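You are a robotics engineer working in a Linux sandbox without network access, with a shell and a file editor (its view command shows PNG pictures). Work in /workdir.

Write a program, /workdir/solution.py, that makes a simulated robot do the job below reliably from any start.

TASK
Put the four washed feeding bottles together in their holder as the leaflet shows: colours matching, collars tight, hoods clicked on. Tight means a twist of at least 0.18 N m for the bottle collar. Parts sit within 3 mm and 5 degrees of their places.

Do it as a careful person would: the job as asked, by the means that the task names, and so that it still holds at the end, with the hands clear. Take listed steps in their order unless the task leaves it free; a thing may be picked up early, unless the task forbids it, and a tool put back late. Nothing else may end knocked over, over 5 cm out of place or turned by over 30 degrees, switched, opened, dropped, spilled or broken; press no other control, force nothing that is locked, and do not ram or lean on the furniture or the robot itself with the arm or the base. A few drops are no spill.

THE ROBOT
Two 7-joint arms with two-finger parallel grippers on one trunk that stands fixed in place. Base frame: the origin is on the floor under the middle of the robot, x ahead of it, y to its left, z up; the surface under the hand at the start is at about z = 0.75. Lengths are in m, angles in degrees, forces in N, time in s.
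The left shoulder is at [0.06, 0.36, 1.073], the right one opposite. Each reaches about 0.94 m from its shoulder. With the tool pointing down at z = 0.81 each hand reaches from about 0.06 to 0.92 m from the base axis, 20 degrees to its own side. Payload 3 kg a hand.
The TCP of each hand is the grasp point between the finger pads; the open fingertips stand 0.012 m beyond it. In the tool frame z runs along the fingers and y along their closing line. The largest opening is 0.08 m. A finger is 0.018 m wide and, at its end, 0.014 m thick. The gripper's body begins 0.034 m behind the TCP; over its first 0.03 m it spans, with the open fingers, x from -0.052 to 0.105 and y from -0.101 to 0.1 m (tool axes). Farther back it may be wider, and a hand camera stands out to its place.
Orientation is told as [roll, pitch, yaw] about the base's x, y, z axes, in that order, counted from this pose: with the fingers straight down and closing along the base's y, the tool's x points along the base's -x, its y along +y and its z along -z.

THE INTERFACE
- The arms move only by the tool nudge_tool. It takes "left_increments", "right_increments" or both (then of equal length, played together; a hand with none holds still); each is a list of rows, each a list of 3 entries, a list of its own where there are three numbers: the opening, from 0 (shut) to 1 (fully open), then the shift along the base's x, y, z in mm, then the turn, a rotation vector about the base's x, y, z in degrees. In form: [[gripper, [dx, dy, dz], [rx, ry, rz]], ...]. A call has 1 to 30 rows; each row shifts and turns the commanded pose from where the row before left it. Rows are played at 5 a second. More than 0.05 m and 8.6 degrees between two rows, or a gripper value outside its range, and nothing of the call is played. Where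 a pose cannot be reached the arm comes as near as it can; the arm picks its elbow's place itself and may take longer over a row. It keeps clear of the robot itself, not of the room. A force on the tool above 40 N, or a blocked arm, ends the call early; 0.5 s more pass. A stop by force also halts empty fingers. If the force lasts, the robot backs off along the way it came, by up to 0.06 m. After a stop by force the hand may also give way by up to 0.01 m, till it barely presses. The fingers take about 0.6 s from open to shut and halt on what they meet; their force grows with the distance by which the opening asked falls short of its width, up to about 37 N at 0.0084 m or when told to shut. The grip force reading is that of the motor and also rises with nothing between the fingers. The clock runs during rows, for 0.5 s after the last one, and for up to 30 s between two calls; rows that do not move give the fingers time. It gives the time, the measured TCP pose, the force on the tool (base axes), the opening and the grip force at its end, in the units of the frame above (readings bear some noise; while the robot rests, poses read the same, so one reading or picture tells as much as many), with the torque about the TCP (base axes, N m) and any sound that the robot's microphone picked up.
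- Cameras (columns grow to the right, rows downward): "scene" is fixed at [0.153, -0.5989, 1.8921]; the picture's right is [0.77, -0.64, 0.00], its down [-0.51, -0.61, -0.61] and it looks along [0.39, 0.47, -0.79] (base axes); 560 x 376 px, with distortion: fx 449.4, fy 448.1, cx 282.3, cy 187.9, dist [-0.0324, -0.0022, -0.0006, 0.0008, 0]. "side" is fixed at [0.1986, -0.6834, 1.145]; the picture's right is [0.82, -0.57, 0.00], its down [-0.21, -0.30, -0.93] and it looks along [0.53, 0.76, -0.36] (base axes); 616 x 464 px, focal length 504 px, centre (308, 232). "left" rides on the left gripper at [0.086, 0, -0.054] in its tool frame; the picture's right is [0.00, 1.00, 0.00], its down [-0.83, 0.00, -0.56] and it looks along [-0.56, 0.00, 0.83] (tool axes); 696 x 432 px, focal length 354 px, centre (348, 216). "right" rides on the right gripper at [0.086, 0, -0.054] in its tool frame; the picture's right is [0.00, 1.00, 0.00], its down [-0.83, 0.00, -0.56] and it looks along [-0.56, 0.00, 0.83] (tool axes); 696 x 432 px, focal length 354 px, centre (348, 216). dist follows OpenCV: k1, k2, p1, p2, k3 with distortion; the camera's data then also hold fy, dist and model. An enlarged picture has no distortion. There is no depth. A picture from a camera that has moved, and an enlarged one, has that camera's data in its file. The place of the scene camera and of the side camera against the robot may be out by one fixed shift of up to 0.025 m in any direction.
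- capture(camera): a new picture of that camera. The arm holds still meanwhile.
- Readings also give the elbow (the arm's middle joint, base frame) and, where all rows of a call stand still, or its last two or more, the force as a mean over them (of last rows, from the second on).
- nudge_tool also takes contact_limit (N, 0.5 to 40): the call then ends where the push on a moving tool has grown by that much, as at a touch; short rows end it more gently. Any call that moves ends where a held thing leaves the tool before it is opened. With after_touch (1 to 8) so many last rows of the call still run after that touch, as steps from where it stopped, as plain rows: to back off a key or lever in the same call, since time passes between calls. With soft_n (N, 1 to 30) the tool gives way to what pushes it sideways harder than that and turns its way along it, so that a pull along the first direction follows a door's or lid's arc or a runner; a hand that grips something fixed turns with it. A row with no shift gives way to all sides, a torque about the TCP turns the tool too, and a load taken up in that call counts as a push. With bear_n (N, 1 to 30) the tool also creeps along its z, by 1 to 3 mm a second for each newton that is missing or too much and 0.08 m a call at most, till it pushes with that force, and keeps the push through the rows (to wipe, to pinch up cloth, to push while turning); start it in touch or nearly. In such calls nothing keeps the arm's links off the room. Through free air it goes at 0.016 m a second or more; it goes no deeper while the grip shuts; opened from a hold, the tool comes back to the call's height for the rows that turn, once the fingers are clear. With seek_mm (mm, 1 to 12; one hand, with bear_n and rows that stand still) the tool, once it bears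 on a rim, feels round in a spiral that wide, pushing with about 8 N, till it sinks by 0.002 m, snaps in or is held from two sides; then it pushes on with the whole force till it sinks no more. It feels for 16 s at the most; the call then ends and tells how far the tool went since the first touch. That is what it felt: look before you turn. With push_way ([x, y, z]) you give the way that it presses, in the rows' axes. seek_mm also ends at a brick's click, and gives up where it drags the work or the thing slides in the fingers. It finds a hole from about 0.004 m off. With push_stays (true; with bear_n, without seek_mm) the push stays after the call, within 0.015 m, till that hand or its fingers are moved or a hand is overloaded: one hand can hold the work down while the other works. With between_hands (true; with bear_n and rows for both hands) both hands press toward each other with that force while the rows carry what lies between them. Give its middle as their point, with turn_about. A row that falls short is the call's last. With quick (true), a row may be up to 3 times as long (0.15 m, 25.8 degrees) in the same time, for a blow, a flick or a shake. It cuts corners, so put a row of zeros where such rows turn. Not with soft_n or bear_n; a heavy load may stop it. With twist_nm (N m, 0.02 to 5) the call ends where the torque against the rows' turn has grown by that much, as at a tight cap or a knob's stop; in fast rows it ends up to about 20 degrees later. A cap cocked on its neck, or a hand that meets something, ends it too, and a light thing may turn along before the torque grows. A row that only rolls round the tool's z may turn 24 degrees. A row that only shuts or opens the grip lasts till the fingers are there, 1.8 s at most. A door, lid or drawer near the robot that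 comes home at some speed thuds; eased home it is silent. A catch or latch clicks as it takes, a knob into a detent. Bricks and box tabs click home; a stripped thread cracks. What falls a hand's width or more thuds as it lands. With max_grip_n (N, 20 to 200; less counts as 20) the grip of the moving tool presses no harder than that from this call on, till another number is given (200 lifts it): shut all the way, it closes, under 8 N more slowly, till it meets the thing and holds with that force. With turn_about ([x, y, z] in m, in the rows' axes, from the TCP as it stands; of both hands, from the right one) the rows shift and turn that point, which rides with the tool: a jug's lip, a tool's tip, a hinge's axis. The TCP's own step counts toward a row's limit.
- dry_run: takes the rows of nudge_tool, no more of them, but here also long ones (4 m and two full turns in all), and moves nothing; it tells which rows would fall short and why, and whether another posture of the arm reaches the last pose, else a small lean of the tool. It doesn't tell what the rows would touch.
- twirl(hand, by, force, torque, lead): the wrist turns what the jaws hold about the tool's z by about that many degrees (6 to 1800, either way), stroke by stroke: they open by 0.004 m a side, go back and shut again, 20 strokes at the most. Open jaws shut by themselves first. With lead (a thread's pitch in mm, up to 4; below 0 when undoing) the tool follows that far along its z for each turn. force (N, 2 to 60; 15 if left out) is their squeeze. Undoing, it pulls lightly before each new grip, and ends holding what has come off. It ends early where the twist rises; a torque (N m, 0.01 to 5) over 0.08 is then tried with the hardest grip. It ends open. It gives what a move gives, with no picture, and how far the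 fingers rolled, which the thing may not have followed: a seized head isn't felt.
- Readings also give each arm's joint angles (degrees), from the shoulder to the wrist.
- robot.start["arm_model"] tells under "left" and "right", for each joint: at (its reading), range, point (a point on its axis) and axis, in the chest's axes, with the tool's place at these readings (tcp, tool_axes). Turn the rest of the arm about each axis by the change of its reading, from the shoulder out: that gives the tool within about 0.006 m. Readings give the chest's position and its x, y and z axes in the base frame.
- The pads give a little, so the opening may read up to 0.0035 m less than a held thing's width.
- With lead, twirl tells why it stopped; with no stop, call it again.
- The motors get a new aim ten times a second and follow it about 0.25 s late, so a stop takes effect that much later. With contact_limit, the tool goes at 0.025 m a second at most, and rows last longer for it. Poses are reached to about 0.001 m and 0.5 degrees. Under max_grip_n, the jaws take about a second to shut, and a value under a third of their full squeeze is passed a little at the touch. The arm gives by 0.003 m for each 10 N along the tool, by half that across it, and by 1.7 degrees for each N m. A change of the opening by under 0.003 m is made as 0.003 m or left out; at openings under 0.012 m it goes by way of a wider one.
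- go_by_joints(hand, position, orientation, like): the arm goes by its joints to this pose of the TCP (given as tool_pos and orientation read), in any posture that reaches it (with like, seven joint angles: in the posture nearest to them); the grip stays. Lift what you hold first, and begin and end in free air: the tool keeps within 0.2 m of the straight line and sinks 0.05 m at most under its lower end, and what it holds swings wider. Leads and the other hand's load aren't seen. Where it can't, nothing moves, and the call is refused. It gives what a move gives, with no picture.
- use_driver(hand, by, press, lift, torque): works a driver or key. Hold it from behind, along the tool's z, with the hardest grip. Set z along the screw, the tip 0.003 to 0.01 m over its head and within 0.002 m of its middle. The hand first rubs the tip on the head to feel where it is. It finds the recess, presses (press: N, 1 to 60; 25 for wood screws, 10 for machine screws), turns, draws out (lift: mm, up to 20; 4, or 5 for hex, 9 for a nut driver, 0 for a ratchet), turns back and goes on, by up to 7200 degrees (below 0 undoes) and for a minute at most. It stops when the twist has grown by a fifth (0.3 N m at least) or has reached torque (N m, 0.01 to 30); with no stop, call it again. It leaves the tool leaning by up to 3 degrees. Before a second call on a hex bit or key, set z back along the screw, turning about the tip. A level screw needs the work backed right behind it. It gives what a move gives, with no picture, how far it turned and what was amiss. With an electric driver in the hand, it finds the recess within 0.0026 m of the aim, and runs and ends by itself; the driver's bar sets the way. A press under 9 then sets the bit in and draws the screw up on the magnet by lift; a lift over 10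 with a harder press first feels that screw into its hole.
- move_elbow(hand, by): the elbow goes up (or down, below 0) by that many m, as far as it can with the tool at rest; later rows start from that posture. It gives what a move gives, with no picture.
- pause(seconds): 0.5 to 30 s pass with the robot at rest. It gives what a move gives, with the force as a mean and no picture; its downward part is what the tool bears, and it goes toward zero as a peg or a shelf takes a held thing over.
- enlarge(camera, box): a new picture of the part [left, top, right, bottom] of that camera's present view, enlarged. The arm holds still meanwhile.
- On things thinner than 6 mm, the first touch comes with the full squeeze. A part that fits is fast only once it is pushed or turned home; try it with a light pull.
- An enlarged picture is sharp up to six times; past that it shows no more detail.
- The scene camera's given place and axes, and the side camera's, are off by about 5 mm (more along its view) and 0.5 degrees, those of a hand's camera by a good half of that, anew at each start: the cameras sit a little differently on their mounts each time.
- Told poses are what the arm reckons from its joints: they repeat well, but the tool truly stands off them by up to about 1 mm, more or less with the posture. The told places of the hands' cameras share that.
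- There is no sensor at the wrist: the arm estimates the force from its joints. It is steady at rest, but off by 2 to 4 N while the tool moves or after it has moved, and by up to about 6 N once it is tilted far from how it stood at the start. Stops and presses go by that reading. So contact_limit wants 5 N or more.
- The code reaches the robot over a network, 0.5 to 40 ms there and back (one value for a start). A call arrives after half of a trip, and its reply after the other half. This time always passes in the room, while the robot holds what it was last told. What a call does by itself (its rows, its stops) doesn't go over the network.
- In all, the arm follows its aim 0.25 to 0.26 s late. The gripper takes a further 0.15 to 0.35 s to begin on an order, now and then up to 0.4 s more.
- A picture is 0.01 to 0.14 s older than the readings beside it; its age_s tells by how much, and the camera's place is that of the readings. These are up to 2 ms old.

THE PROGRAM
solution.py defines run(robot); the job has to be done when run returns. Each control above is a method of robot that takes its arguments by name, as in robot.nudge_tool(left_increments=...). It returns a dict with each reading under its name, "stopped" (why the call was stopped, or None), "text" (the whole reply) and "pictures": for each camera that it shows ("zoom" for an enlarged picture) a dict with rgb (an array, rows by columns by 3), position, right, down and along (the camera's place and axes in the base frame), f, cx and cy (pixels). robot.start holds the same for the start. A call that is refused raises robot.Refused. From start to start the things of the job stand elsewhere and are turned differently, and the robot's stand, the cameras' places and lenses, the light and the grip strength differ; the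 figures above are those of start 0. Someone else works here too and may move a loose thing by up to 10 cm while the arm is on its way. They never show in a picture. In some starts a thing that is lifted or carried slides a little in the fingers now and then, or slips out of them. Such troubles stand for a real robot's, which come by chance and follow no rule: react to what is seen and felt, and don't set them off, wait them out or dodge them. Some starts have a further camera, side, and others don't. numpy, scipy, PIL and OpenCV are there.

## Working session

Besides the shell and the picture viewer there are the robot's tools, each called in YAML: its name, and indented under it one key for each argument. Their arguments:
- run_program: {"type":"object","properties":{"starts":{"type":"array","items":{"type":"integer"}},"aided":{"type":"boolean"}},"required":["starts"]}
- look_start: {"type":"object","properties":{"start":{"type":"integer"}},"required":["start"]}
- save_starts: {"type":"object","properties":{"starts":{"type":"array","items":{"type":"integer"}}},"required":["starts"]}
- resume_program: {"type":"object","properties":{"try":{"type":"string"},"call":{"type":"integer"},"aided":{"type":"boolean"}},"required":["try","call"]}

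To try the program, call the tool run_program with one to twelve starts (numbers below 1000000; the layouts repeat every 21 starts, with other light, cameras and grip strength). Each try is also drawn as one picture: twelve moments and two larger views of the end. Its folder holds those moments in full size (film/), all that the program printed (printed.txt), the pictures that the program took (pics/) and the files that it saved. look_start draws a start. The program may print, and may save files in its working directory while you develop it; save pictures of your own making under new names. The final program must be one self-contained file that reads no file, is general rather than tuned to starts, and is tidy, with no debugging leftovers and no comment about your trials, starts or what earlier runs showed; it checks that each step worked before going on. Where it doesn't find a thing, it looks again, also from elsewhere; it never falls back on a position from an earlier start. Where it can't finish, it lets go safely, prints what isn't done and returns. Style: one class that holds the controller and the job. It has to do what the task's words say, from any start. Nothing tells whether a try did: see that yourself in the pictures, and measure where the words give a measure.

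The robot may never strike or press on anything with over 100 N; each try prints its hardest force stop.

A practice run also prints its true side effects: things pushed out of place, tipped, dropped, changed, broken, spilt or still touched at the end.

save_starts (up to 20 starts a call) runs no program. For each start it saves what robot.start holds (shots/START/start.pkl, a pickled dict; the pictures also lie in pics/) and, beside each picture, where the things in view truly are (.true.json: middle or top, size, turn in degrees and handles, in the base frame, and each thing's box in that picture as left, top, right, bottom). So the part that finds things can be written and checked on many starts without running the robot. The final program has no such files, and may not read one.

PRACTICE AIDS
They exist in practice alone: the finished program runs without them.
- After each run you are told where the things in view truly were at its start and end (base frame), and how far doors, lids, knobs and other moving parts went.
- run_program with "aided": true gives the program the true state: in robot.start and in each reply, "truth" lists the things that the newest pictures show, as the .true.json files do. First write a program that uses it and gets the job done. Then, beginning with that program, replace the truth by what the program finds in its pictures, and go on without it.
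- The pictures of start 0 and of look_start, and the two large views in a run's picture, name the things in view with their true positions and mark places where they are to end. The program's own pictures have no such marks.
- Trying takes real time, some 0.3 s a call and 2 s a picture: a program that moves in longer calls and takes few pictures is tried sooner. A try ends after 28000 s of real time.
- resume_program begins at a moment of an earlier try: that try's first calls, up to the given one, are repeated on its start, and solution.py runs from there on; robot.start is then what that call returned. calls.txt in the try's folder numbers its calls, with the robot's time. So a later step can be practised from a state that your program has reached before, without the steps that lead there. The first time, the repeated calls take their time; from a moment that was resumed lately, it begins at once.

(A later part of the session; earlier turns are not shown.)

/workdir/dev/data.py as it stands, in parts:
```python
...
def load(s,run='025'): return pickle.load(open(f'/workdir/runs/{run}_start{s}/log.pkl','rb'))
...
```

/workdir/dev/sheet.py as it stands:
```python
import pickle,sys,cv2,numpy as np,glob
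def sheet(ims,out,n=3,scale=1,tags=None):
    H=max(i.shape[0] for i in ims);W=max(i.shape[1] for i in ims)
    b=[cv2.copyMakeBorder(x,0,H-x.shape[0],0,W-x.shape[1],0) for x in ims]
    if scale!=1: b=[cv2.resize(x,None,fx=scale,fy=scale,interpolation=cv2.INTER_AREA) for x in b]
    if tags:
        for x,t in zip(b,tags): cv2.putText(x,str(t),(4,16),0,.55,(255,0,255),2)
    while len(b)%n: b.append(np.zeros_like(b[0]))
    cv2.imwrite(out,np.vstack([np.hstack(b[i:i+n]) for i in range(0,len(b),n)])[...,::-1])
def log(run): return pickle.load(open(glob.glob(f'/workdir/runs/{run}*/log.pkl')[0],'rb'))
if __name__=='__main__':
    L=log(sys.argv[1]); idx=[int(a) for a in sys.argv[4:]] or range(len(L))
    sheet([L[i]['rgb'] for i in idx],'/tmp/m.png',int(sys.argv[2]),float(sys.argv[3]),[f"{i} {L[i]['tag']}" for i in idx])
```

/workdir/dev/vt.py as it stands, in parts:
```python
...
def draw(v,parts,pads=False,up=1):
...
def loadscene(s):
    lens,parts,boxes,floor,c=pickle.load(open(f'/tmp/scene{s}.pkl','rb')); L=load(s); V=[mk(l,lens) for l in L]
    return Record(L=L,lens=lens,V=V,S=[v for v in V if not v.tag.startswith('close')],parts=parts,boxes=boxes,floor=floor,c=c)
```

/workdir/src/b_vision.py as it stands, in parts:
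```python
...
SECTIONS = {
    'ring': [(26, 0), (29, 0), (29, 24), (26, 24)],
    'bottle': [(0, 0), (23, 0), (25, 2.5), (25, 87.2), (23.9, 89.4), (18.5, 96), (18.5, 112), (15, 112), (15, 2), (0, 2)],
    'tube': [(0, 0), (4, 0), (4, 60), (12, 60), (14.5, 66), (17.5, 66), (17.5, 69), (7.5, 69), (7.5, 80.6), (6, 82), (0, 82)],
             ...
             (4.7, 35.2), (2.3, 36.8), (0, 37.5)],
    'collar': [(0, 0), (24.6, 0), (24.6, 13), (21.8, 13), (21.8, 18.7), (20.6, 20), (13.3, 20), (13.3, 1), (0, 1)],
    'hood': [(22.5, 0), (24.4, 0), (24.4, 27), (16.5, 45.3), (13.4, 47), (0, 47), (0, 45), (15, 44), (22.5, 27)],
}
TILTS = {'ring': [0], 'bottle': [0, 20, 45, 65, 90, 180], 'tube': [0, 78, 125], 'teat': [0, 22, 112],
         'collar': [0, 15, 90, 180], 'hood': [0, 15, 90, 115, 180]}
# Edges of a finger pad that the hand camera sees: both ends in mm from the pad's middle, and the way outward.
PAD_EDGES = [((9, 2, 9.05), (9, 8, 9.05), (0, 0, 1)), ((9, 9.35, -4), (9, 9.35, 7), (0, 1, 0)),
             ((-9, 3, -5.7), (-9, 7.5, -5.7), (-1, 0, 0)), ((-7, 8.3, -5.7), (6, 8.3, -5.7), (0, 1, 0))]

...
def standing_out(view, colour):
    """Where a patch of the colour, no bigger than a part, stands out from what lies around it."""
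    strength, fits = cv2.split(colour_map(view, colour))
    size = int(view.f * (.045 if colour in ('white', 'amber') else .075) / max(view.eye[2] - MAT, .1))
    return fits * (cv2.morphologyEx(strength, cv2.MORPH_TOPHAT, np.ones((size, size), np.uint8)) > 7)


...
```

```bash
cd /workdir; cat dev/vt.py; cat dev/data.py; cat dev/e18.py
```

```text
import sys,time; sys.path.insert(0,'/workdir/dev')
from data import *
for f in('head','a_geometry','b_vision'): exec(compile(open(f'/workdir/src/{f}.py').read(),f'/workdir/src/{f}.py','exec'))
def mk(l,lens):
    h=l['cam']; st=l['state']
    tool=(np.array(st[h+'_tool_pos']),Rotation.from_euler('xyz',st[h+'_orientation'],degrees=True).as_matrix()@DOWNWARD)
    v=make_view(l,lens[h],tool,st[h+'_gripper_width']); v.tag=l['tag']; v.cam=h; return v
def lenses(): return {h:Record(gain=np.ones(3),shift=np.zeros(3),twist=np.zeros(3)) for h in SIDE}
def draw(v,parts,pads=False,up=1):
    im=np.clip(v.rgb*v.lens.gain,0,255).astype(np.uint8); im=cv2.resize(im,None,fx=up,fy=up,interpolation=cv2.INTER_CUBIC)
    for p in parts:
        P,N,T,s=outline(p,v.eye,max(1.5*MM,np.linalg.norm(p.p-v.eye)/100)); k=~hidden(P,v.eye,[o for o in parts if o is not p])
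        for (x,y),f in zip((project(v,P[k])+.5)*up-.5,s[k]):
            if abs(x)<3000 and abs(y)<3000: cv2.circle(im,(int(x*16),int(y*16)),12,(255,0,0) if f else (0,255,255),-1,cv2.LINE_AA,4)
    if pads:
        for x,y in (project(v,pad_edges(v)[0])+.5)*up-.5: cv2.circle(im,(int(x*16),int(y*16)),12,(255,0,255),-1,cv2.LINE_AA,4)
    return im
def calib(s):
    L=load(s); lens=lenses(); V=[mk(l,lens) for l in L]
    for h in SIDE: lens[h].gain=balance([v for v in V if v.cam==h and not v.tag.startswith('close')])
    for v in V: develop(v)
    S=[v for v in V if not v.tag.startswith('close')]
    rings=[search('ring',c,V[:1],[V[0].clear],(.65,.05),(.25,.35)) for c in COLOURS]
    sc=[round(r.score,2) for r in rings]
    for r in rings: r.p[2]=.76
    fit(rings,S,reach=.009,give=lambda p:np.diag([0,0,1/.004,100,100,0]),lenses=list(lens.values()))
    for v in V: develop(v)
    return L,lens,V,S,rings,sc
KIND={'feeding bottle':'bottle','vent tube':'tube','rubber teat':'teat','bottle collar':'collar','bottle hood':'hood'}
def prep(s):
    L=load(s); lens=lenses(); V=[mk(l,lens) for l in L]
    S=[v for v in V if not v.tag.startswith('close')]
    for h in SIDE: lens[h].gain=balance([v for v in S if v.cam==h])
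    for v in V: develop(v)
    return L,lens,V,S
def true_rings(L):
    t=[t for t in truth(L) if 'holder' in t['name']][0]
    return [make_part('ring',c,np.r_[t['centre'][:2],.76]+heading(np.radians(t['yaw']))*(k-1.5)*.078) for k,c in enumerate(COLOURS)]
PADS=0
def calib(s):
    L,lens,V,S=prep(s)
    rings=[search('ring',c,V[:1],[V[0].clear],(.65,.05),(.25,.35)) for c in COLOURS]
    fit([[r] for r in rings],S,reach=.009,doubt=(9,9,.5,.3,.3,1),lenses=list(lens.values()))
    for v in V: develop(v)
    return L,lens,V,S,rings
def scene(s,verbose=True):
    L,lens,V,S,rings=calib(s); c=np.mean([r.p for r in rings],0); tm=[time.time()]
    leaf=find_leaflet(S,c); known=list(rings); tm.append(time.time()); boxes=[leaf,holder_base(rings)]
    def find(kind,colour):
        p=search(kind,colour,S,[unexplained(v,known+boxes) for v in S],c+[.02,0,0],(.3,.6),known+boxes)
        if p: fit([[p]],S,known+boxes,reach=.004); known.append(p)
        return p
    for col in COLOURS: find('bottle',col)
    tm.append(time.time())
    for kind in('collar','hood'):
        for col in COLOURS: find(kind,col)
    for i in range(4): find('teat','amber')
    tm.append(time.time())
    B=find_blocks(S,[unexplained(v,known+boxes) for v in S],c,(.3,.5))
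    boxes+=[make_box(np.r_[b,.792],np.eye(3),(.012,.012,.034)) for b in B]
    for i in range(4): find('tube','white')
    tm.append(time.time())
    fit([[p] for p in known if p.quality>.3],S,boxes,doubt=(3,3,1,3,3,3),lenses=list(lens.values())); [develop(v) for v in V]
    floor=map_floor(S,[unexplained(v,known+boxes) for v in S],c); tm.append(time.time())
    return Record(L=L,lens=lens,V=V,S=S,parts=known,boxes=boxes,floor=floor,c=c,tm=np.diff(tm))
def report(W):
    out=[]
    for t in truth(W.L):
        if t['name'] not in KIND: continue
        k=KIND[t['name']]; p=min([p for p in W.parts if p.kind==k],key=lambda p:np.linalg.norm(middle(p)-t['centre']))
        e=(middle(p)-t['centre'])/MM
        if np.linalg.norm(e)>2.5 or abs(tilt_of(p.a)-t['tilt'])>5: out.append(f"{k} {t['centre']} e{e.round(1)} tilt {tilt_of(p.a):.0f}/{t['tilt']} q{p.quality:.2f}")
    return out
def loadscene(s):
    lens,parts,boxes,floor,c=pickle.load(open(f'/tmp/scene{s}.pkl','rb')); L=load(s); V=[mk(l,lens) for l in L]
    return Record(L=L,lens=lens,V=V,S=[v for v in V if not v.tag.startswith('close')],parts=parts,boxes=boxes,floor=floor,c=c)
import pickle,glob,numpy as np,cv2,sys
sys.path.insert(0,'/workdir/dev')
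from sheet import sheet
np.set_printoptions(precision=4,suppress=True,linewidth=200)
STARTS=[105,106,107,108,109,110,111,112,113,114,120,125]
def load(s,run='025'): return pickle.load(open(f'/workdir/runs/{run}_start{s}/log.pkl','rb'))
def truth(L):
    T=[]
    for l in L:
        for t in l['truth'] or []:
            if not any(u['name']==t['name'] and np.linalg.norm(np.subtract(u['centre'],t['centre']))<.01 for u in T): T.append(t)
    return T
import pickle
CAMERA=np.array([.086,0,-.054]); SIGHT=np.array([-.563,0,.826])
def run(robot):
    S=Record(st=robot.start); log=[]; arms={h:make_arm(robot.start,h) for h in SIDE}
    def pose(h): return np.array(S.st[h+'_tool_pos']),Rotation.from_euler('xyz',S.st[h+'_orientation'],degrees=True).as_matrix()@DOWNWARD
    def go(h,p,R,g):
        P,Q=glide(arms[h],pose(h),(np.array(p),R),200)
        n=int(max(np.linalg.norm(P[-1]-P[0])/.045,np.degrees(np.linalg.norm(rotvec(Q[1:]@Q[:-1].swapaxes(1,2)),axis=1)).max()*199/8))+2
        P,Q=glide(arms[h],pose(h),(np.array(p),R),n)
        rows=[[g,list((P[i+1]-P[i])*1000),list(np.degrees(rotvec(Q[i+1]@Q[i].T)))] for i in range(n-1)]+[[g,[0,0,0],[0,0,0]]]*2
        for i in range(0,len(rows),30):
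            S.st=robot.nudge_tool(**{h+'_increments':rows[i:i+30]})
            if S.st['stopped']: print(h,p,S.st['stopped'][:150])
        t,Rn=pose(h)
        if np.linalg.norm(t-p)>.003: print('miss',h,p,t)
    def pic(h,tag):
        r=robot.capture(camera=h); p=dict(r['pictures'][h]); p.update(tag=tag,cam=h,state={k:v for k,v in S.st.items() if k not in('pictures','text','truth')},truth=r.get('truth')); log.append(p)
    park=lambda h: go(h,[.33,.45*SIDE[h],1.08],tool_axes(0),1)
    for h in SIDE:
        p,R=pose(h); go(h,[p[0],p[1],max(p[2],1.06)],R,1)
    park('right')
    R=tool_axes(0,12); go('left',np.array([.54,.05,1.12])-R@CAMERA,R,1); pic('left','first')
    c=np.array([t for l in log for t in l['truth'] if 'holder' in t['name']][0]['centre'])
    for h in SIDE:
        s=SIDE[h]
        for x,y,yaw,pitch in[(.56,.16,0,22),(.56,.40,0,22),(.70,.28,90,22),(.86,.40,180,30),(.84,.14,180,30)]:
            R=tool_axes(-s*yaw,pitch); go(h,np.array([x,c[1]+s*y,1.12])-R@CAMERA,R,1); pic(h,'survey')
        T=[t for l in log for t in l['truth']]
        for nm,yaw in((('tube',180),('feeding',90),('holder',0)) if s>0 else (('hood',180),('collar',90),('teat',0))):
            t=min([t for t in T if nm in t['name']],key=lambda t:t['centre'][0]); q=np.array(t['centre']); R=tool_axes(-s*yaw,20 if nm=='hood' else 0)
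            p=q-R[:,2]*(.92-q[2] if s>0 else .085)
            if np.linalg.norm(p[:2]-[.06,.36*s])>(.85 if nm=='hood' else .79): continue
            go(h,[p[0],p[1],1.0],R,1); go(h,p,R,.75); pic(h,'close '+nm); go(h,[p[0],p[1],1.0],R,1)
        park(h)
    pickle.dump(log,open('log.pkl','wb'))
```

```bash
cd /workdir; cat dev/sheet.py; ls runs; cat dev/e13.py dev/e14.py dev/e15.py dev/e16.py dev/xlib.py
```

```text
Hood: squashes (.0438 at 37N), slides home at ~8 N (base .8755), real click at 18-20 N (bear_n), reply key "heard": "snap", 1.2 mm lower. Ring pitch .078
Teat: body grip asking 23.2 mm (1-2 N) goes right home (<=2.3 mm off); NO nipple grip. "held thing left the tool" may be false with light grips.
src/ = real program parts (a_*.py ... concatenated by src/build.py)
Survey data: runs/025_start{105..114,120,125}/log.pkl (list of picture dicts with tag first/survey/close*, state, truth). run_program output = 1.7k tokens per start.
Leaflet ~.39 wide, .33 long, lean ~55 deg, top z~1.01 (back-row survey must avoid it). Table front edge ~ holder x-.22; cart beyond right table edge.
import pickle,sys,cv2,numpy as np,glob
def sheet(ims,out,n=3,scale=1,tags=None):
    H=max(i.shape[0] for i in ims);W=max(i.shape[1] for i in ims)
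    b=[cv2.copyMakeBorder(x,0,H-x.shape[0],0,W-x.shape[1],0) for x in ims]
    if scale!=1: b=[cv2.resize(x,None,fx=scale,fy=scale,interpolation=cv2.INTER_AREA) for x in b]
    if tags:
        for x,t in zip(b,tags): cv2.putText(x,str(t),(4,16),0,.55,(255,0,255),2)
    while len(b)%n: b.append(np.zeros_like(b[0]))
    cv2.imwrite(out,np.vstack([np.hstack(b[i:i+n]) for i in range(0,len(b),n)])[...,::-1])
def log(run): return pickle.load(open(glob.glob(f'/workdir/runs/{run}*/log.pkl')[0],'rb'))
if __name__=='__main__':
    L=log(sys.argv[1]); idx=[int(a) for a in sys.argv[4:]] or range(len(L))
    sheet([L[i]['rgb'] for i in idx],'/tmp/m.png',int(sys.argv[2]),float(sys.argv[3]),[f"{i} {L[i]['tag']}" for i in idx])
003_start0
005_start0
006_start0
007_start0
008_start0
009_start0
010_start0
011_start0
012_start0
013_start0
014_start0
015_start0
016_start0
017_start0
018_start0
019_start0
020_start0
021_start0
022_start0
023_start0
024_start2
024_start20
025_start105
025_start106
025_start107
025_start108
025_start109
025_start110
025_start111
025_start112
025_start113
025_start114
025_start120
025_start125
def byaw(x,b):
    T=x.r.capture(camera='side')['truth']
    return [min([t for t in T if nm in t['name']],key=lambda t:np.linalg.norm(np.array(t['centre'][:2])-b[:2]))['yaw'] for nm in('feeding','teat')]
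def tw(x,d,n,tag,still=3,**k):
    r=x.call('nudge_tool',right_increments=[[0,[0,0,0],[0,0,d]]]*n+[[0,[0,0,0],[0,0,0]]]*still,**k)
    print(tag,r['clock'],r['right_orientation'][2],r['right_torque'][2],'L',r['left_torque'][2],r['stopped'],[l for l in r['text'].split('\n') if not l.startswith(('left','right','chest','clock'))])
def main(x):
    h='right'; b=np.array([.671,.018,.760]); x.g['right']=0; x.g['left']=0; side=x.pic('side')
    x.grip(h,.75); tw0=x.call('pause',seconds=1); x.show(h,'open'); x.show('left'); print(byaw(x,b))
    x.grip(h,0); x.show(h,'shut'); x.show('left')
    for i in range(14): tw(x,1,2,'undo')
    print(byaw(x,b))
    tw(x,-2,30,'fast',still=0,twist_nm=.45); x.call('pause',seconds=.5); x.show(h); x.show('left')
    tw(x,-1,20,'again',still=0,twist_nm=.2); x.call('pause',seconds=.5); x.show(h); x.show('left');print(byaw(x,b))
    x.grip(h,.75); x.show(h); x.show('left'); x.rel(h,[0,0,.12]); x.grip('left',.8); x.rel('left',[-.07,0,0]); x.rel('left',[0,0,.15])
    r=x.call('go_by_joints',hand='left',position=[.45,.3,1.05],orientation=[0,0,0],like=[4,-31,4,150,2,60,7]); x.show('left')
    x.move(h,[.6,-.1,1.0],rpy(0,0,90)); R=rpy(0,0,0); p=np.array([.565,-.24,.758])
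    x.move(h,np.r_[p[:2],.98],R,g=.95); x.move(h,p+[0,0,.13],R,fine=True)
    p,_=see(x,h,'hood',p,R=35); p[2]=.758
    x.move(h,p+[0,0,.09],R,fine=True); p,_=see(x,h,'hood',p,R=4); p[2]=.758
    x.move(h,p+[0,0,.05],R,fine=True); x.move(h,p+[0,0,.021],R,fine=True,step=.01)
    pt,at=totool(x,h,p,UP); x.grip(h,0); x.show(h,'gripped'); x.rel(h,[0,0,.2]); x.show(h,'lifted')
    inhand(x,h,'hood',pt,at); print(pt,at)
    x.move(h,[.64,.018,.97],R,fine=True)
    c,_=see(x,h,'collar',b+[0,0,.101],R=4)
    x.move(h,[c[0],c[1],.95],R,fine=True); x.pic(h,'above')
    x.move(h,[c[0],c[1],.915],R,fine=True); x.zoom('side',b+[0,0,.12],6,'hood',side)
    down(x,h,.03,6,step=.002/1000*1000 if 0 else .002,tag='touch') if 0 else None
    r=x.call('nudge_tool',right_increments=[[0,[0,0,-2],[0,0,0]]]*15,contact_limit=6); x.show(h,'touch'); x.zoom('side',b+[0,0,.12],6,'touch',side); x.pic(h,'touch')
    for i in range(14):
        r=x.call('nudge_tool',right_increments=[[0,[0,0,-.5],[0,0,0]]]*2+[[0,[0,0,0],[0,0,0]]]*2); x.show(h,str(i))
        if r['stopped'] or r['right_force'][2]>32: break
    x.zoom('side',b+[0,0,.12],6,'pressed',side); x.pic(h,'pressed')
def main(x):
    h='right'; b=np.array([.673,.019,.760]); x.g['right']=0; side=x.pic('side')
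    r=x.call('nudge_tool',right_increments=[[0,[0,0,1],[0,0,0]]]*10+[[0,[0,0,0],[0,0,0]]]*2); x.show(h,'unload'); tr(x,'feeding',b)
    r=x.call('nudge_tool',right_increments=[[0,[0,0,1],[0,0,0]]]*10+[[0,[0,0,0],[0,0,0]]]*2); x.show(h,'pull'); tr(x,'feeding',b); print(r['text'])
    x.zoom('side',b+[0,0,.08],4,'pull',side)
    r=x.call('nudge_tool',right_increments=[[0,[0,0,-2],[0,0,0]]]*15,contact_limit=6); x.show(h,'down')
    x.grip(h,.8); x.rel(h,[0,0,.06]); x.grip(h,.05)
    x.move(h,[.673,.019,.94],fine=True)
    r=x.call('nudge_tool',right_increments=[[.05,[0,0,-1],[0,0,0]]]*20,contact_limit=6); x.show(h,'top')
    r=x.call('nudge_tool',right_increments=[[.05,[0,0,0],[0,0,0]]]*8,bear_n=20); x.show(h,'top20')
    x.rel(h,[0,0,.03]); x.grip(h,.8)
    x.move(h,[.673,.019,.96],fine=True); see(x,h,'hood',b+[0,0,.114],R=3,free=True)
    # finger pictures
    x.move(h,[.55,.0,.95],rpy(0,0,0))
    for g in(1,.4): x.grip(h,g); x.show(h); x.pic(h,'f'); x.pic(h,'f',[88,270,348,432])
    # ring pitch
    for k in(1,2,3):
        x.move(h,[.64,.019+.078*k,.86],rpy(0,0,0),fine=True); see(x,h,'ring',[.673,.019+.078*k,.75],R=6)
def pull(x,h,b,tag):
    r=x.call('nudge_tool',right_increments=[[0,[0,0,2],[0,0,0]]]*6+[[0,[0,0,0],[0,0,0]]]*2); x.show(h,tag); tr(x,'feeding',b)
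def main(x):
    h='right'; b=np.array([.673,.019,.760]); x.g['right']=.8; side=x.pic('side')
    x.move(h,[.6725,.019,.94],rpy(0,0,0),fine=True); x.move(h,[.6725,.019,.8955],rpy(0,0,0),fine=True); x.grip(h,0); x.show(h,'grip')
    pull(x,h,b,'pull0')
    r=x.call('nudge_tool',right_increments=[[0,[0,0,-2],[0,0,0]]]*15,contact_limit=6); x.show(h,'down')
    for F in(16,20,24,28,30):
        r=x.call('nudge_tool',right_increments=[[0,[0,0,0],[0,0,0]]]*12,bear_n=F); x.show(h,'F%d'%F); print([k for k in r if not k.startswith(('left','right'))])
        r=x.call('nudge_tool',right_increments=[[0,[0,0,0],[0,0,0]]]*8,bear_n=1); x.show(h,'ease')
        pull(x,h,b,'pull')
        r=x.call('nudge_tool',right_increments=[[0,[0,0,-2],[0,0,0]]]*15,contact_limit=6); x.show(h,'down')
    x.zoom('side',b+[0,0,.12],6,'end',side)
def main(x):
    h='right'; b=np.array([.670,.0187,.760]); side=x.pic('side'); print(x.st['left_tool_pos'],x.st['right_tool_pos'])
    x.move('left',[.45,.3,1.05],rpy(0,0,0)); R=rpy(0,0,0)
    t=[t for t in x.truth('tube') if t['centre'][2]>.84][0]; b[:2]=t['centre'][:2]; print(b)
    p=np.array([.533,-.115,.758])
    x.move(h,np.r_[p[:2],.98],R,g=.5); x.move(h,p+[0,0,.09],R,fine=True)
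    p,_=see(x,h,'teat',p,z=2,R=6); p[2]=.758
    x.move(h,p+[0,0,.036],R,fine=True,step=.01)
    for w in(12,9,6,3): x.grip(h,w/80); x.show(h,'nipple %d'%w)
    x.zoom('side',p+[0,0,.02],6,'nip',side)
    x.grip(h,.3); x.grip(h,.1); x.show(h); x.rel(h,[0,0,.2]); x.show(h,'lifted'); inhand(x,h,'teat',np.array([0,0,.036]),-UP)
    for off,hz,g,op in((0,.036,.1,.3),(.0025,.036,.1,.3),(0,.0175,.29,.45),(.0025,.0175,.29,.45),(.004,.0175,.29,.45)):
        if off or hz<.03:
            x.move(h,np.r_[b[:2],.95],R,g=op); x.move(h,np.r_[b[:2],.875+hz],R,fine=True); x.grip(h,g); x.show(h,'regrip'); x.rel(h,[0,0,.04])
        x.move(h,np.r_[b[:2]+[off,0],.96],R,fine=True); tr(x,'teat',b); tr(x,'tube',b)
        x.move(h,np.r_[b[:2]+[off,0],.875+hz+.016],R,fine=True)
        r=x.call('nudge_tool',right_increments=[[g,[0,0,-1],[0,0,0]]]*16+[[g,[0,0,0],[0,0,0]]]*2,contact_limit=6); x.show(h,'down %.4f'%off); tr(x,'teat',b)
        x.zoom('side',b+[0,0,.12],6,'down',side)
        x.grip(h,op); x.rel(h,[0,0,.04]); tr(x,'teat',b)
import numpy as np, pickle, cv2, time
from scipy.spatial.transform import Rotation as Ro
R0=np.diag([-1.,1,-1])
def rpy(r,p,y): return Ro.from_euler('xyz',[r,p,y],degrees=True).as_matrix()@R0
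def rot(ax,deg): 
    ax=np.array(ax,float); return Ro.from_rotvec(ax/np.linalg.norm(ax)*np.radians(deg)).as_matrix()
class X:
    def __init__(s,robot):
        s.r=robot; s.st=robot.start; s.g={h:min(1,s.st[h+'_gripper_width']/.08) for h in('left','right')}; s.log=[]
    def call(s,name,**k):
        r=getattr(s.r,name)(**k)
        if 'clock' in r: s.st=r
        return r
    def pose(s,h): return np.array(s.st[h+'_tool_pos']),rpy(*s.st[h+'_orientation'])
    def show(s,h,tag=''):
        r=s.st
        extra=[l for l in r['text'].split('\n') if not l.startswith(('left','right','chest','clock'))]
        print(tag,r["clock"],r[h+'_tool_pos'],r[h+'_orientation'],'F',r[h+'_force'],'T',r[h+'_torque'],'w',r[h+'_gripper_width'],r[h+'_grasp_force'],[e[:150].replace("the force on the tool changed by as much as was asked; the commanded pose now lies on the row's line, as far along as the tool got","F") if 0 else e.split("; the commanded")[0] for e in extra] or "")
    def rows(s,h,p,R,step=.04,ang=7):
        p0,Rc=s.pose(h)
        if R is None: R=Rc
        d=np.array(p)-p0; rv=Ro.from_matrix(R@Rc.T).as_rotvec(degrees=True)
        n=max(1,int(np.ceil(max(np.linalg.norm(d)/step,np.linalg.norm(rv)/ang))))
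        return [[s.g[h],list(d*1000/n),list(rv/n)]]*n
    def move(s,h,p,R=None,g=None,step=.04,ang=7,fine=False,**k):
        if g is not None: s.g[h]=g
        rows=s.rows(h,p,R,step,ang)
        for i in range(0,len(rows),30):
            r=s.call('nudge_tool',**{h+'_increments':rows[i:i+30]},**k)
            if r['stopped']: print('STOP',r['stopped']); return r
        if fine:
            s.call('nudge_tool',**{h+'_increments':[[s.g[h],[0,0,0],[0,0,0]]]*2})
            r=s.call('nudge_tool',**{h+'_increments':s.rows(h,p,R)+[[s.g[h],[0,0,0],[0,0,0]]]})
        return r
    def rel(s,h,d,**k): return s.move(h,s.pose(h)[0]+np.array(d),**k)
    def grip(s,h,g,**k):
        s.g[h]=g
        return s.call('nudge_tool',**{h+'_increments':[[g,[0,0,0],[0,0,0]]]*3},**k)
    def pic(s,cam,tag='',box=None):
        r=s.r.capture(camera=cam) if box is None else s.r.enlarge(camera=cam,box=list(box))
        p=dict(list(r['pictures'].values())[0]); p['tag']=tag; p['cam']=cam; p['truth']=r.get('truth')
        p['state']={k:v for k,v in s.st.items() if k not in('pictures','text','truth')}
        s.log.append(p); return p
    def zoom(s,cam,pt,z,tag='',ref=None):
        if cam in('left','right'):
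            p,R=s.pose(cam); c=p+R@[.086,0,-.054]; M=np.array([[0,1,0],[-.826,0,-.563],[-.563,0,.826]])@R.T; f,cx,cy=353.6,348,216
        else:
            q=ref; c=q['position']; M=np.array([q['right'],q['down'],q['along']]); f,cx,cy=q['f'],q['cx'],q['cy']
        v=M@(np.array(pt)-c); u=v[:2]/v[2]*f+[cx,cy]
        w,h=cx/z,cy/z
        u=np.clip(u,[w,h],[2*cx-w,2*cy-h])
        return s.pic(cam,tag,[int(u[0]-w),int(u[1]-h),int(u[0]+w),int(u[1]+h)])
    def truth(s,name=None):
        r=s.r.capture(camera='scene')
        T=[t for t in r['truth'] if name is None or name in t['name']]
        return T
    def save(s): pickle.dump(s.log,open('log.pkl','wb'))
def run(robot):
    x=X(robot)
    try: main(x)
    finally: x.save()
```

View /workdir/start0/pics/000_scene.png

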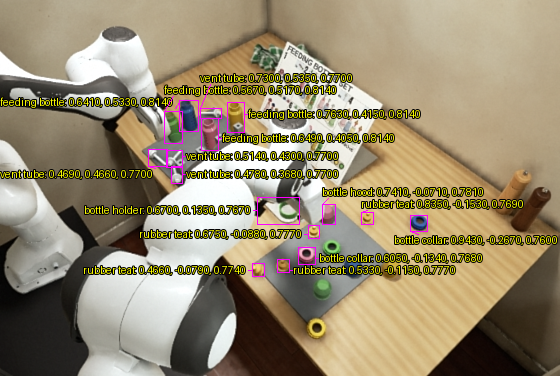

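```bash
cd /workdir; python3 - <<'E'
import sys; sys.path.insert(0,'dev')
from data import *
L=load(107)
S=[l for l in L if not l['tag'].startswith('close')]
sheet([l['rgb'] for l in S],'/tmp/m.png',3,.8,[f"{i} {l['cam']}" for i,l in enumerate(S)])
print(L[0].keys()); print(L[0]['truth'][:3])
E
```

```text
dict_keys(['position', 'right', 'down', 'along', 'f', 'cx', 'cy', 'age_s', 'rgb', 'tag', 'cam', 'state', 'truth'])
[{'name': 'bottle holder', 'centre': [0.702, 0.13, 0.767], 'size': [0.306, 0.08, 0.034], 'yaw': -94.0, 'tilt': 0, 'foot_top_z': [0.75, 0.784]}, {'name': 'feeding bottle', 'centre': [0.725, 0.443, 0.814], 'size': [0.05, 0.05, 0.112], 'yaw': -90.0, 'tilt': 0, 'foot_top_z': [0.758, 0.87]}, {'name': 'vent tube', 'centre': [0.598, 0.355, 0.77], 'size': [0.035, 0.035, 0.082], 'yaw': -1.0, 'tilt': 78, 'foot_top_z': [0.744, 0.796]}]
```

View /tmp/m.png

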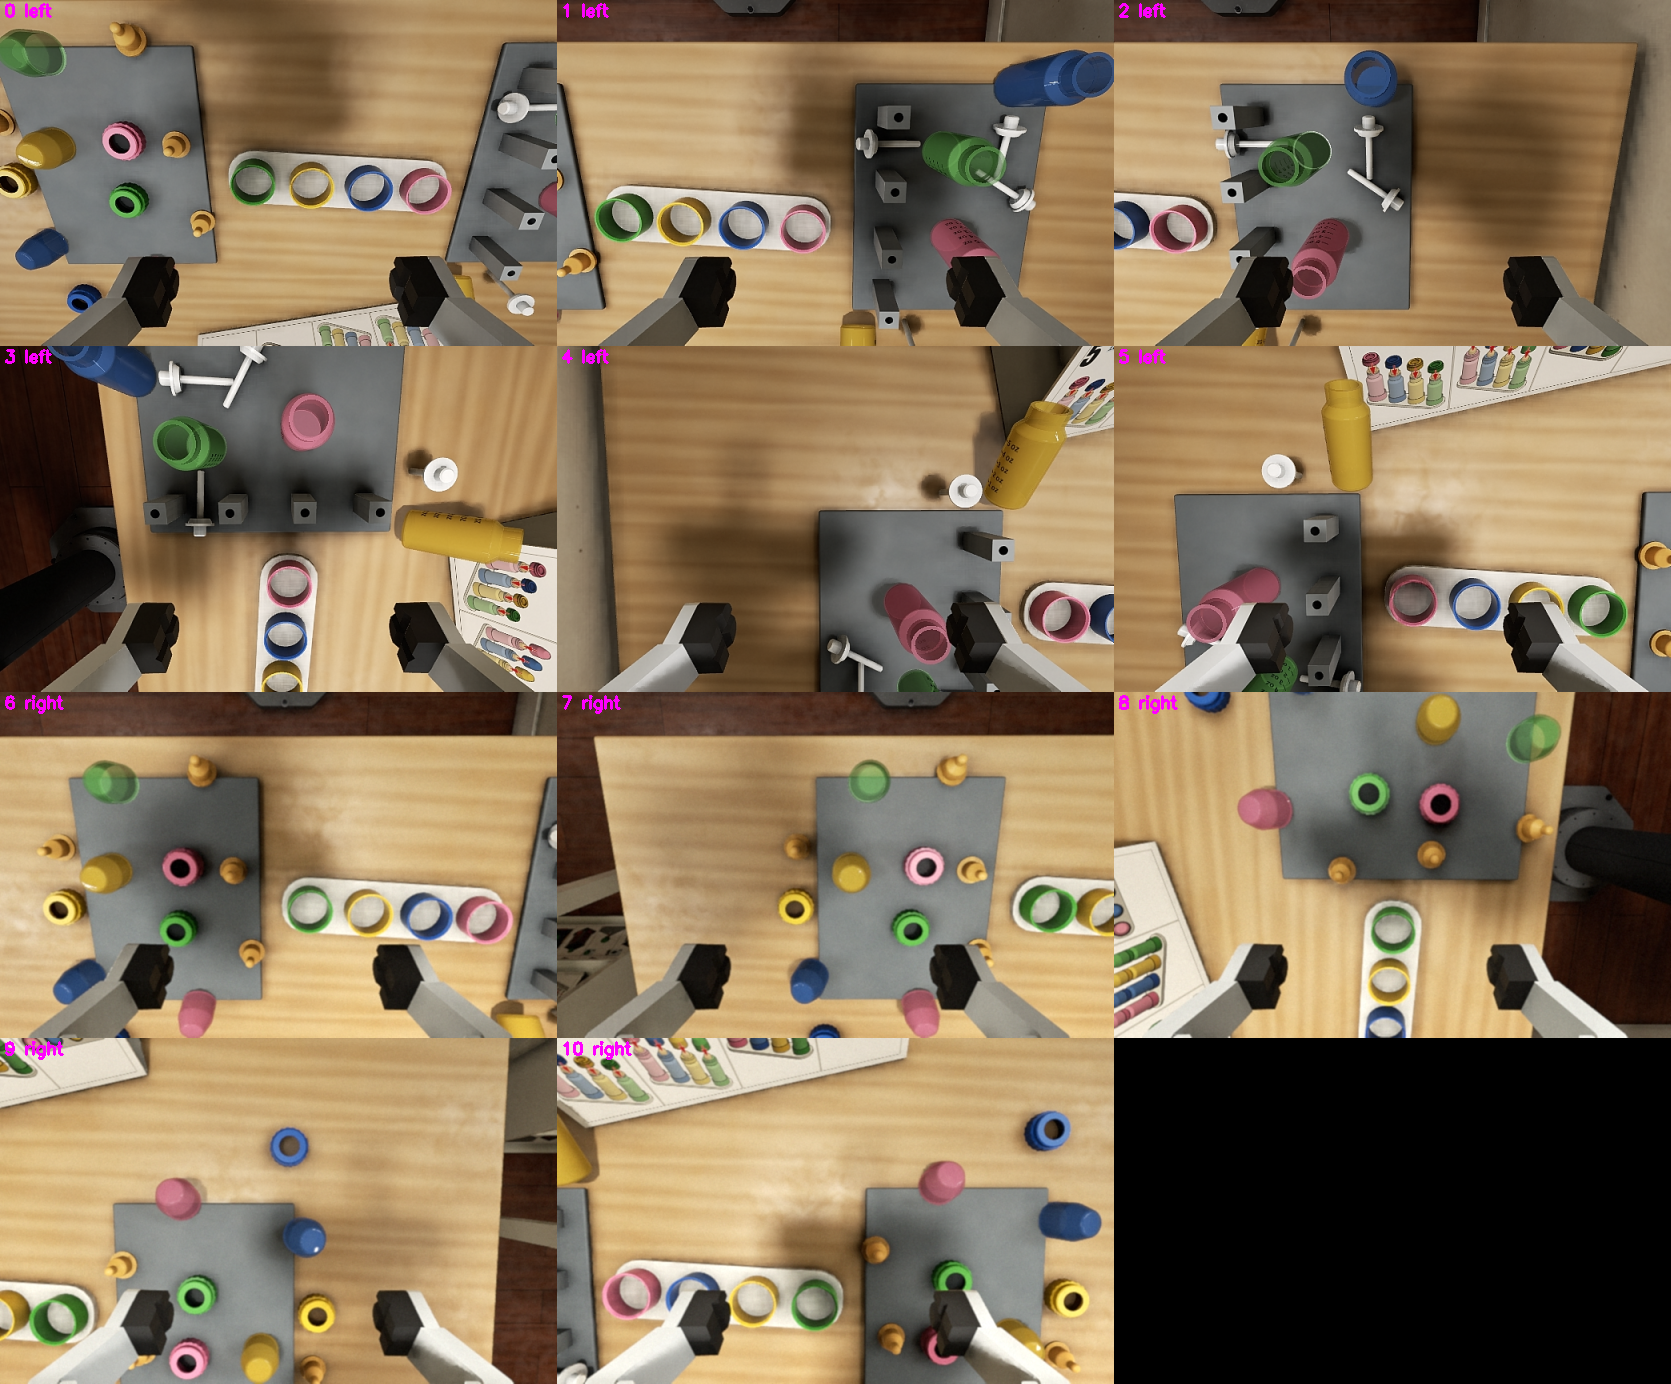

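```bash
cd /workdir; python3 - <<'E'
import re
s=open('src/b_vision.py').read()
s=s.replace("'ring': [(26, 0), (29, 0), (29, 24), (26, 24)],","'ring': [(26, 0), (29.2, 0), (29.3, 24), (26, 24)],")
s=s.replace("'bottle': [(0, 0), (23, 0), (25, 2.5), (25, 87.2), (23.9, 89.4), (18.5, 96), (18.5, 112), (15, 112), (15, 2), (0, 2)],","'bottle': [(0, 0), (23, 0), (24.9, 2.5), (24.9, 87.2), (23.9, 89.4), (18.5, 96), (18.5, 112), (14.8, 112), (14.8, 2), (0, 2)],")
s=s.replace("(21.8, 13), (21.8, 18.7), (20.6, 20), (13.3, 20), (13.3, 1), (0, 1)]","(21.6, 13), (21.6, 18.7), (20.6, 20), (13, 20), (13, 1), (0, 1)]")
s=s.replace("[(22.5, 0), (24.4, 0), (24.4, 27), (16.5, 45.3), (13.4, 47), (0, 47), (0, 45), (15, 44), (22.5, 27)]","[(22.5, 0), (24.3, 0), (24.3, 27), (16.3, 44.8), (13.2, 46.7), (0, 46.7), (0, 45), (15, 44), (22.5, 27)]")
s=s.replace("'tube': [0, 78, 125]","'tube': [0, 78]")
s=s.replace("""PAD_EDGES = [((9, 2, 9.05), (9, 8, 9.05), (0, 0, 1)), ((9, 9.35, -4), (9, 9.35, 7), (0, 1, 0)),
             ((-9, 3, -5.7), (-9, 7.5, -5.7), (-1, 0, 0)), ((-7, 8.3, -5.7), (6, 8.3, -5.7), (0, 1, 0))]""","""PAD_EDGES = [((9, 2, 9.1), (9, 8, 9.1), (0, 0, 1)), ((9, 9.25, -4), (9, 9.25, 7), (0, 1, 0)),
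             ((-8.8, 3, -5.7), (-8.8, 7.5, -5.7), (-1, 0, 0)), ((-7, 8.4, -5.7), (6, 8.4, -5.7), (0, 1, 0))]""")
open('src/b_vision.py','w').write(s)
E
cat > /tmp/t1.py <<'E'
import sys; sys.path.insert(0,'/workdir/dev')
from vt import *
ims=[]
for s in [105,107,109,111,114,125]:
    W=loadscene(s)
    for i in (2,3):
        v=W.S[i]; im=draw(v,[p for p in W.parts if p.kind in('tube',)])
        m=standing_out(v,'white')>0
        im2=im.copy(); im2[m]=(0,255,0)
        ims.append(im if i==2 else im2)
sheet(ims,'/tmp/m.png',3,.85)
E
OMP_NUM_THREADS=1 python3 /tmp/t1.py
```

```text
(no output)
```

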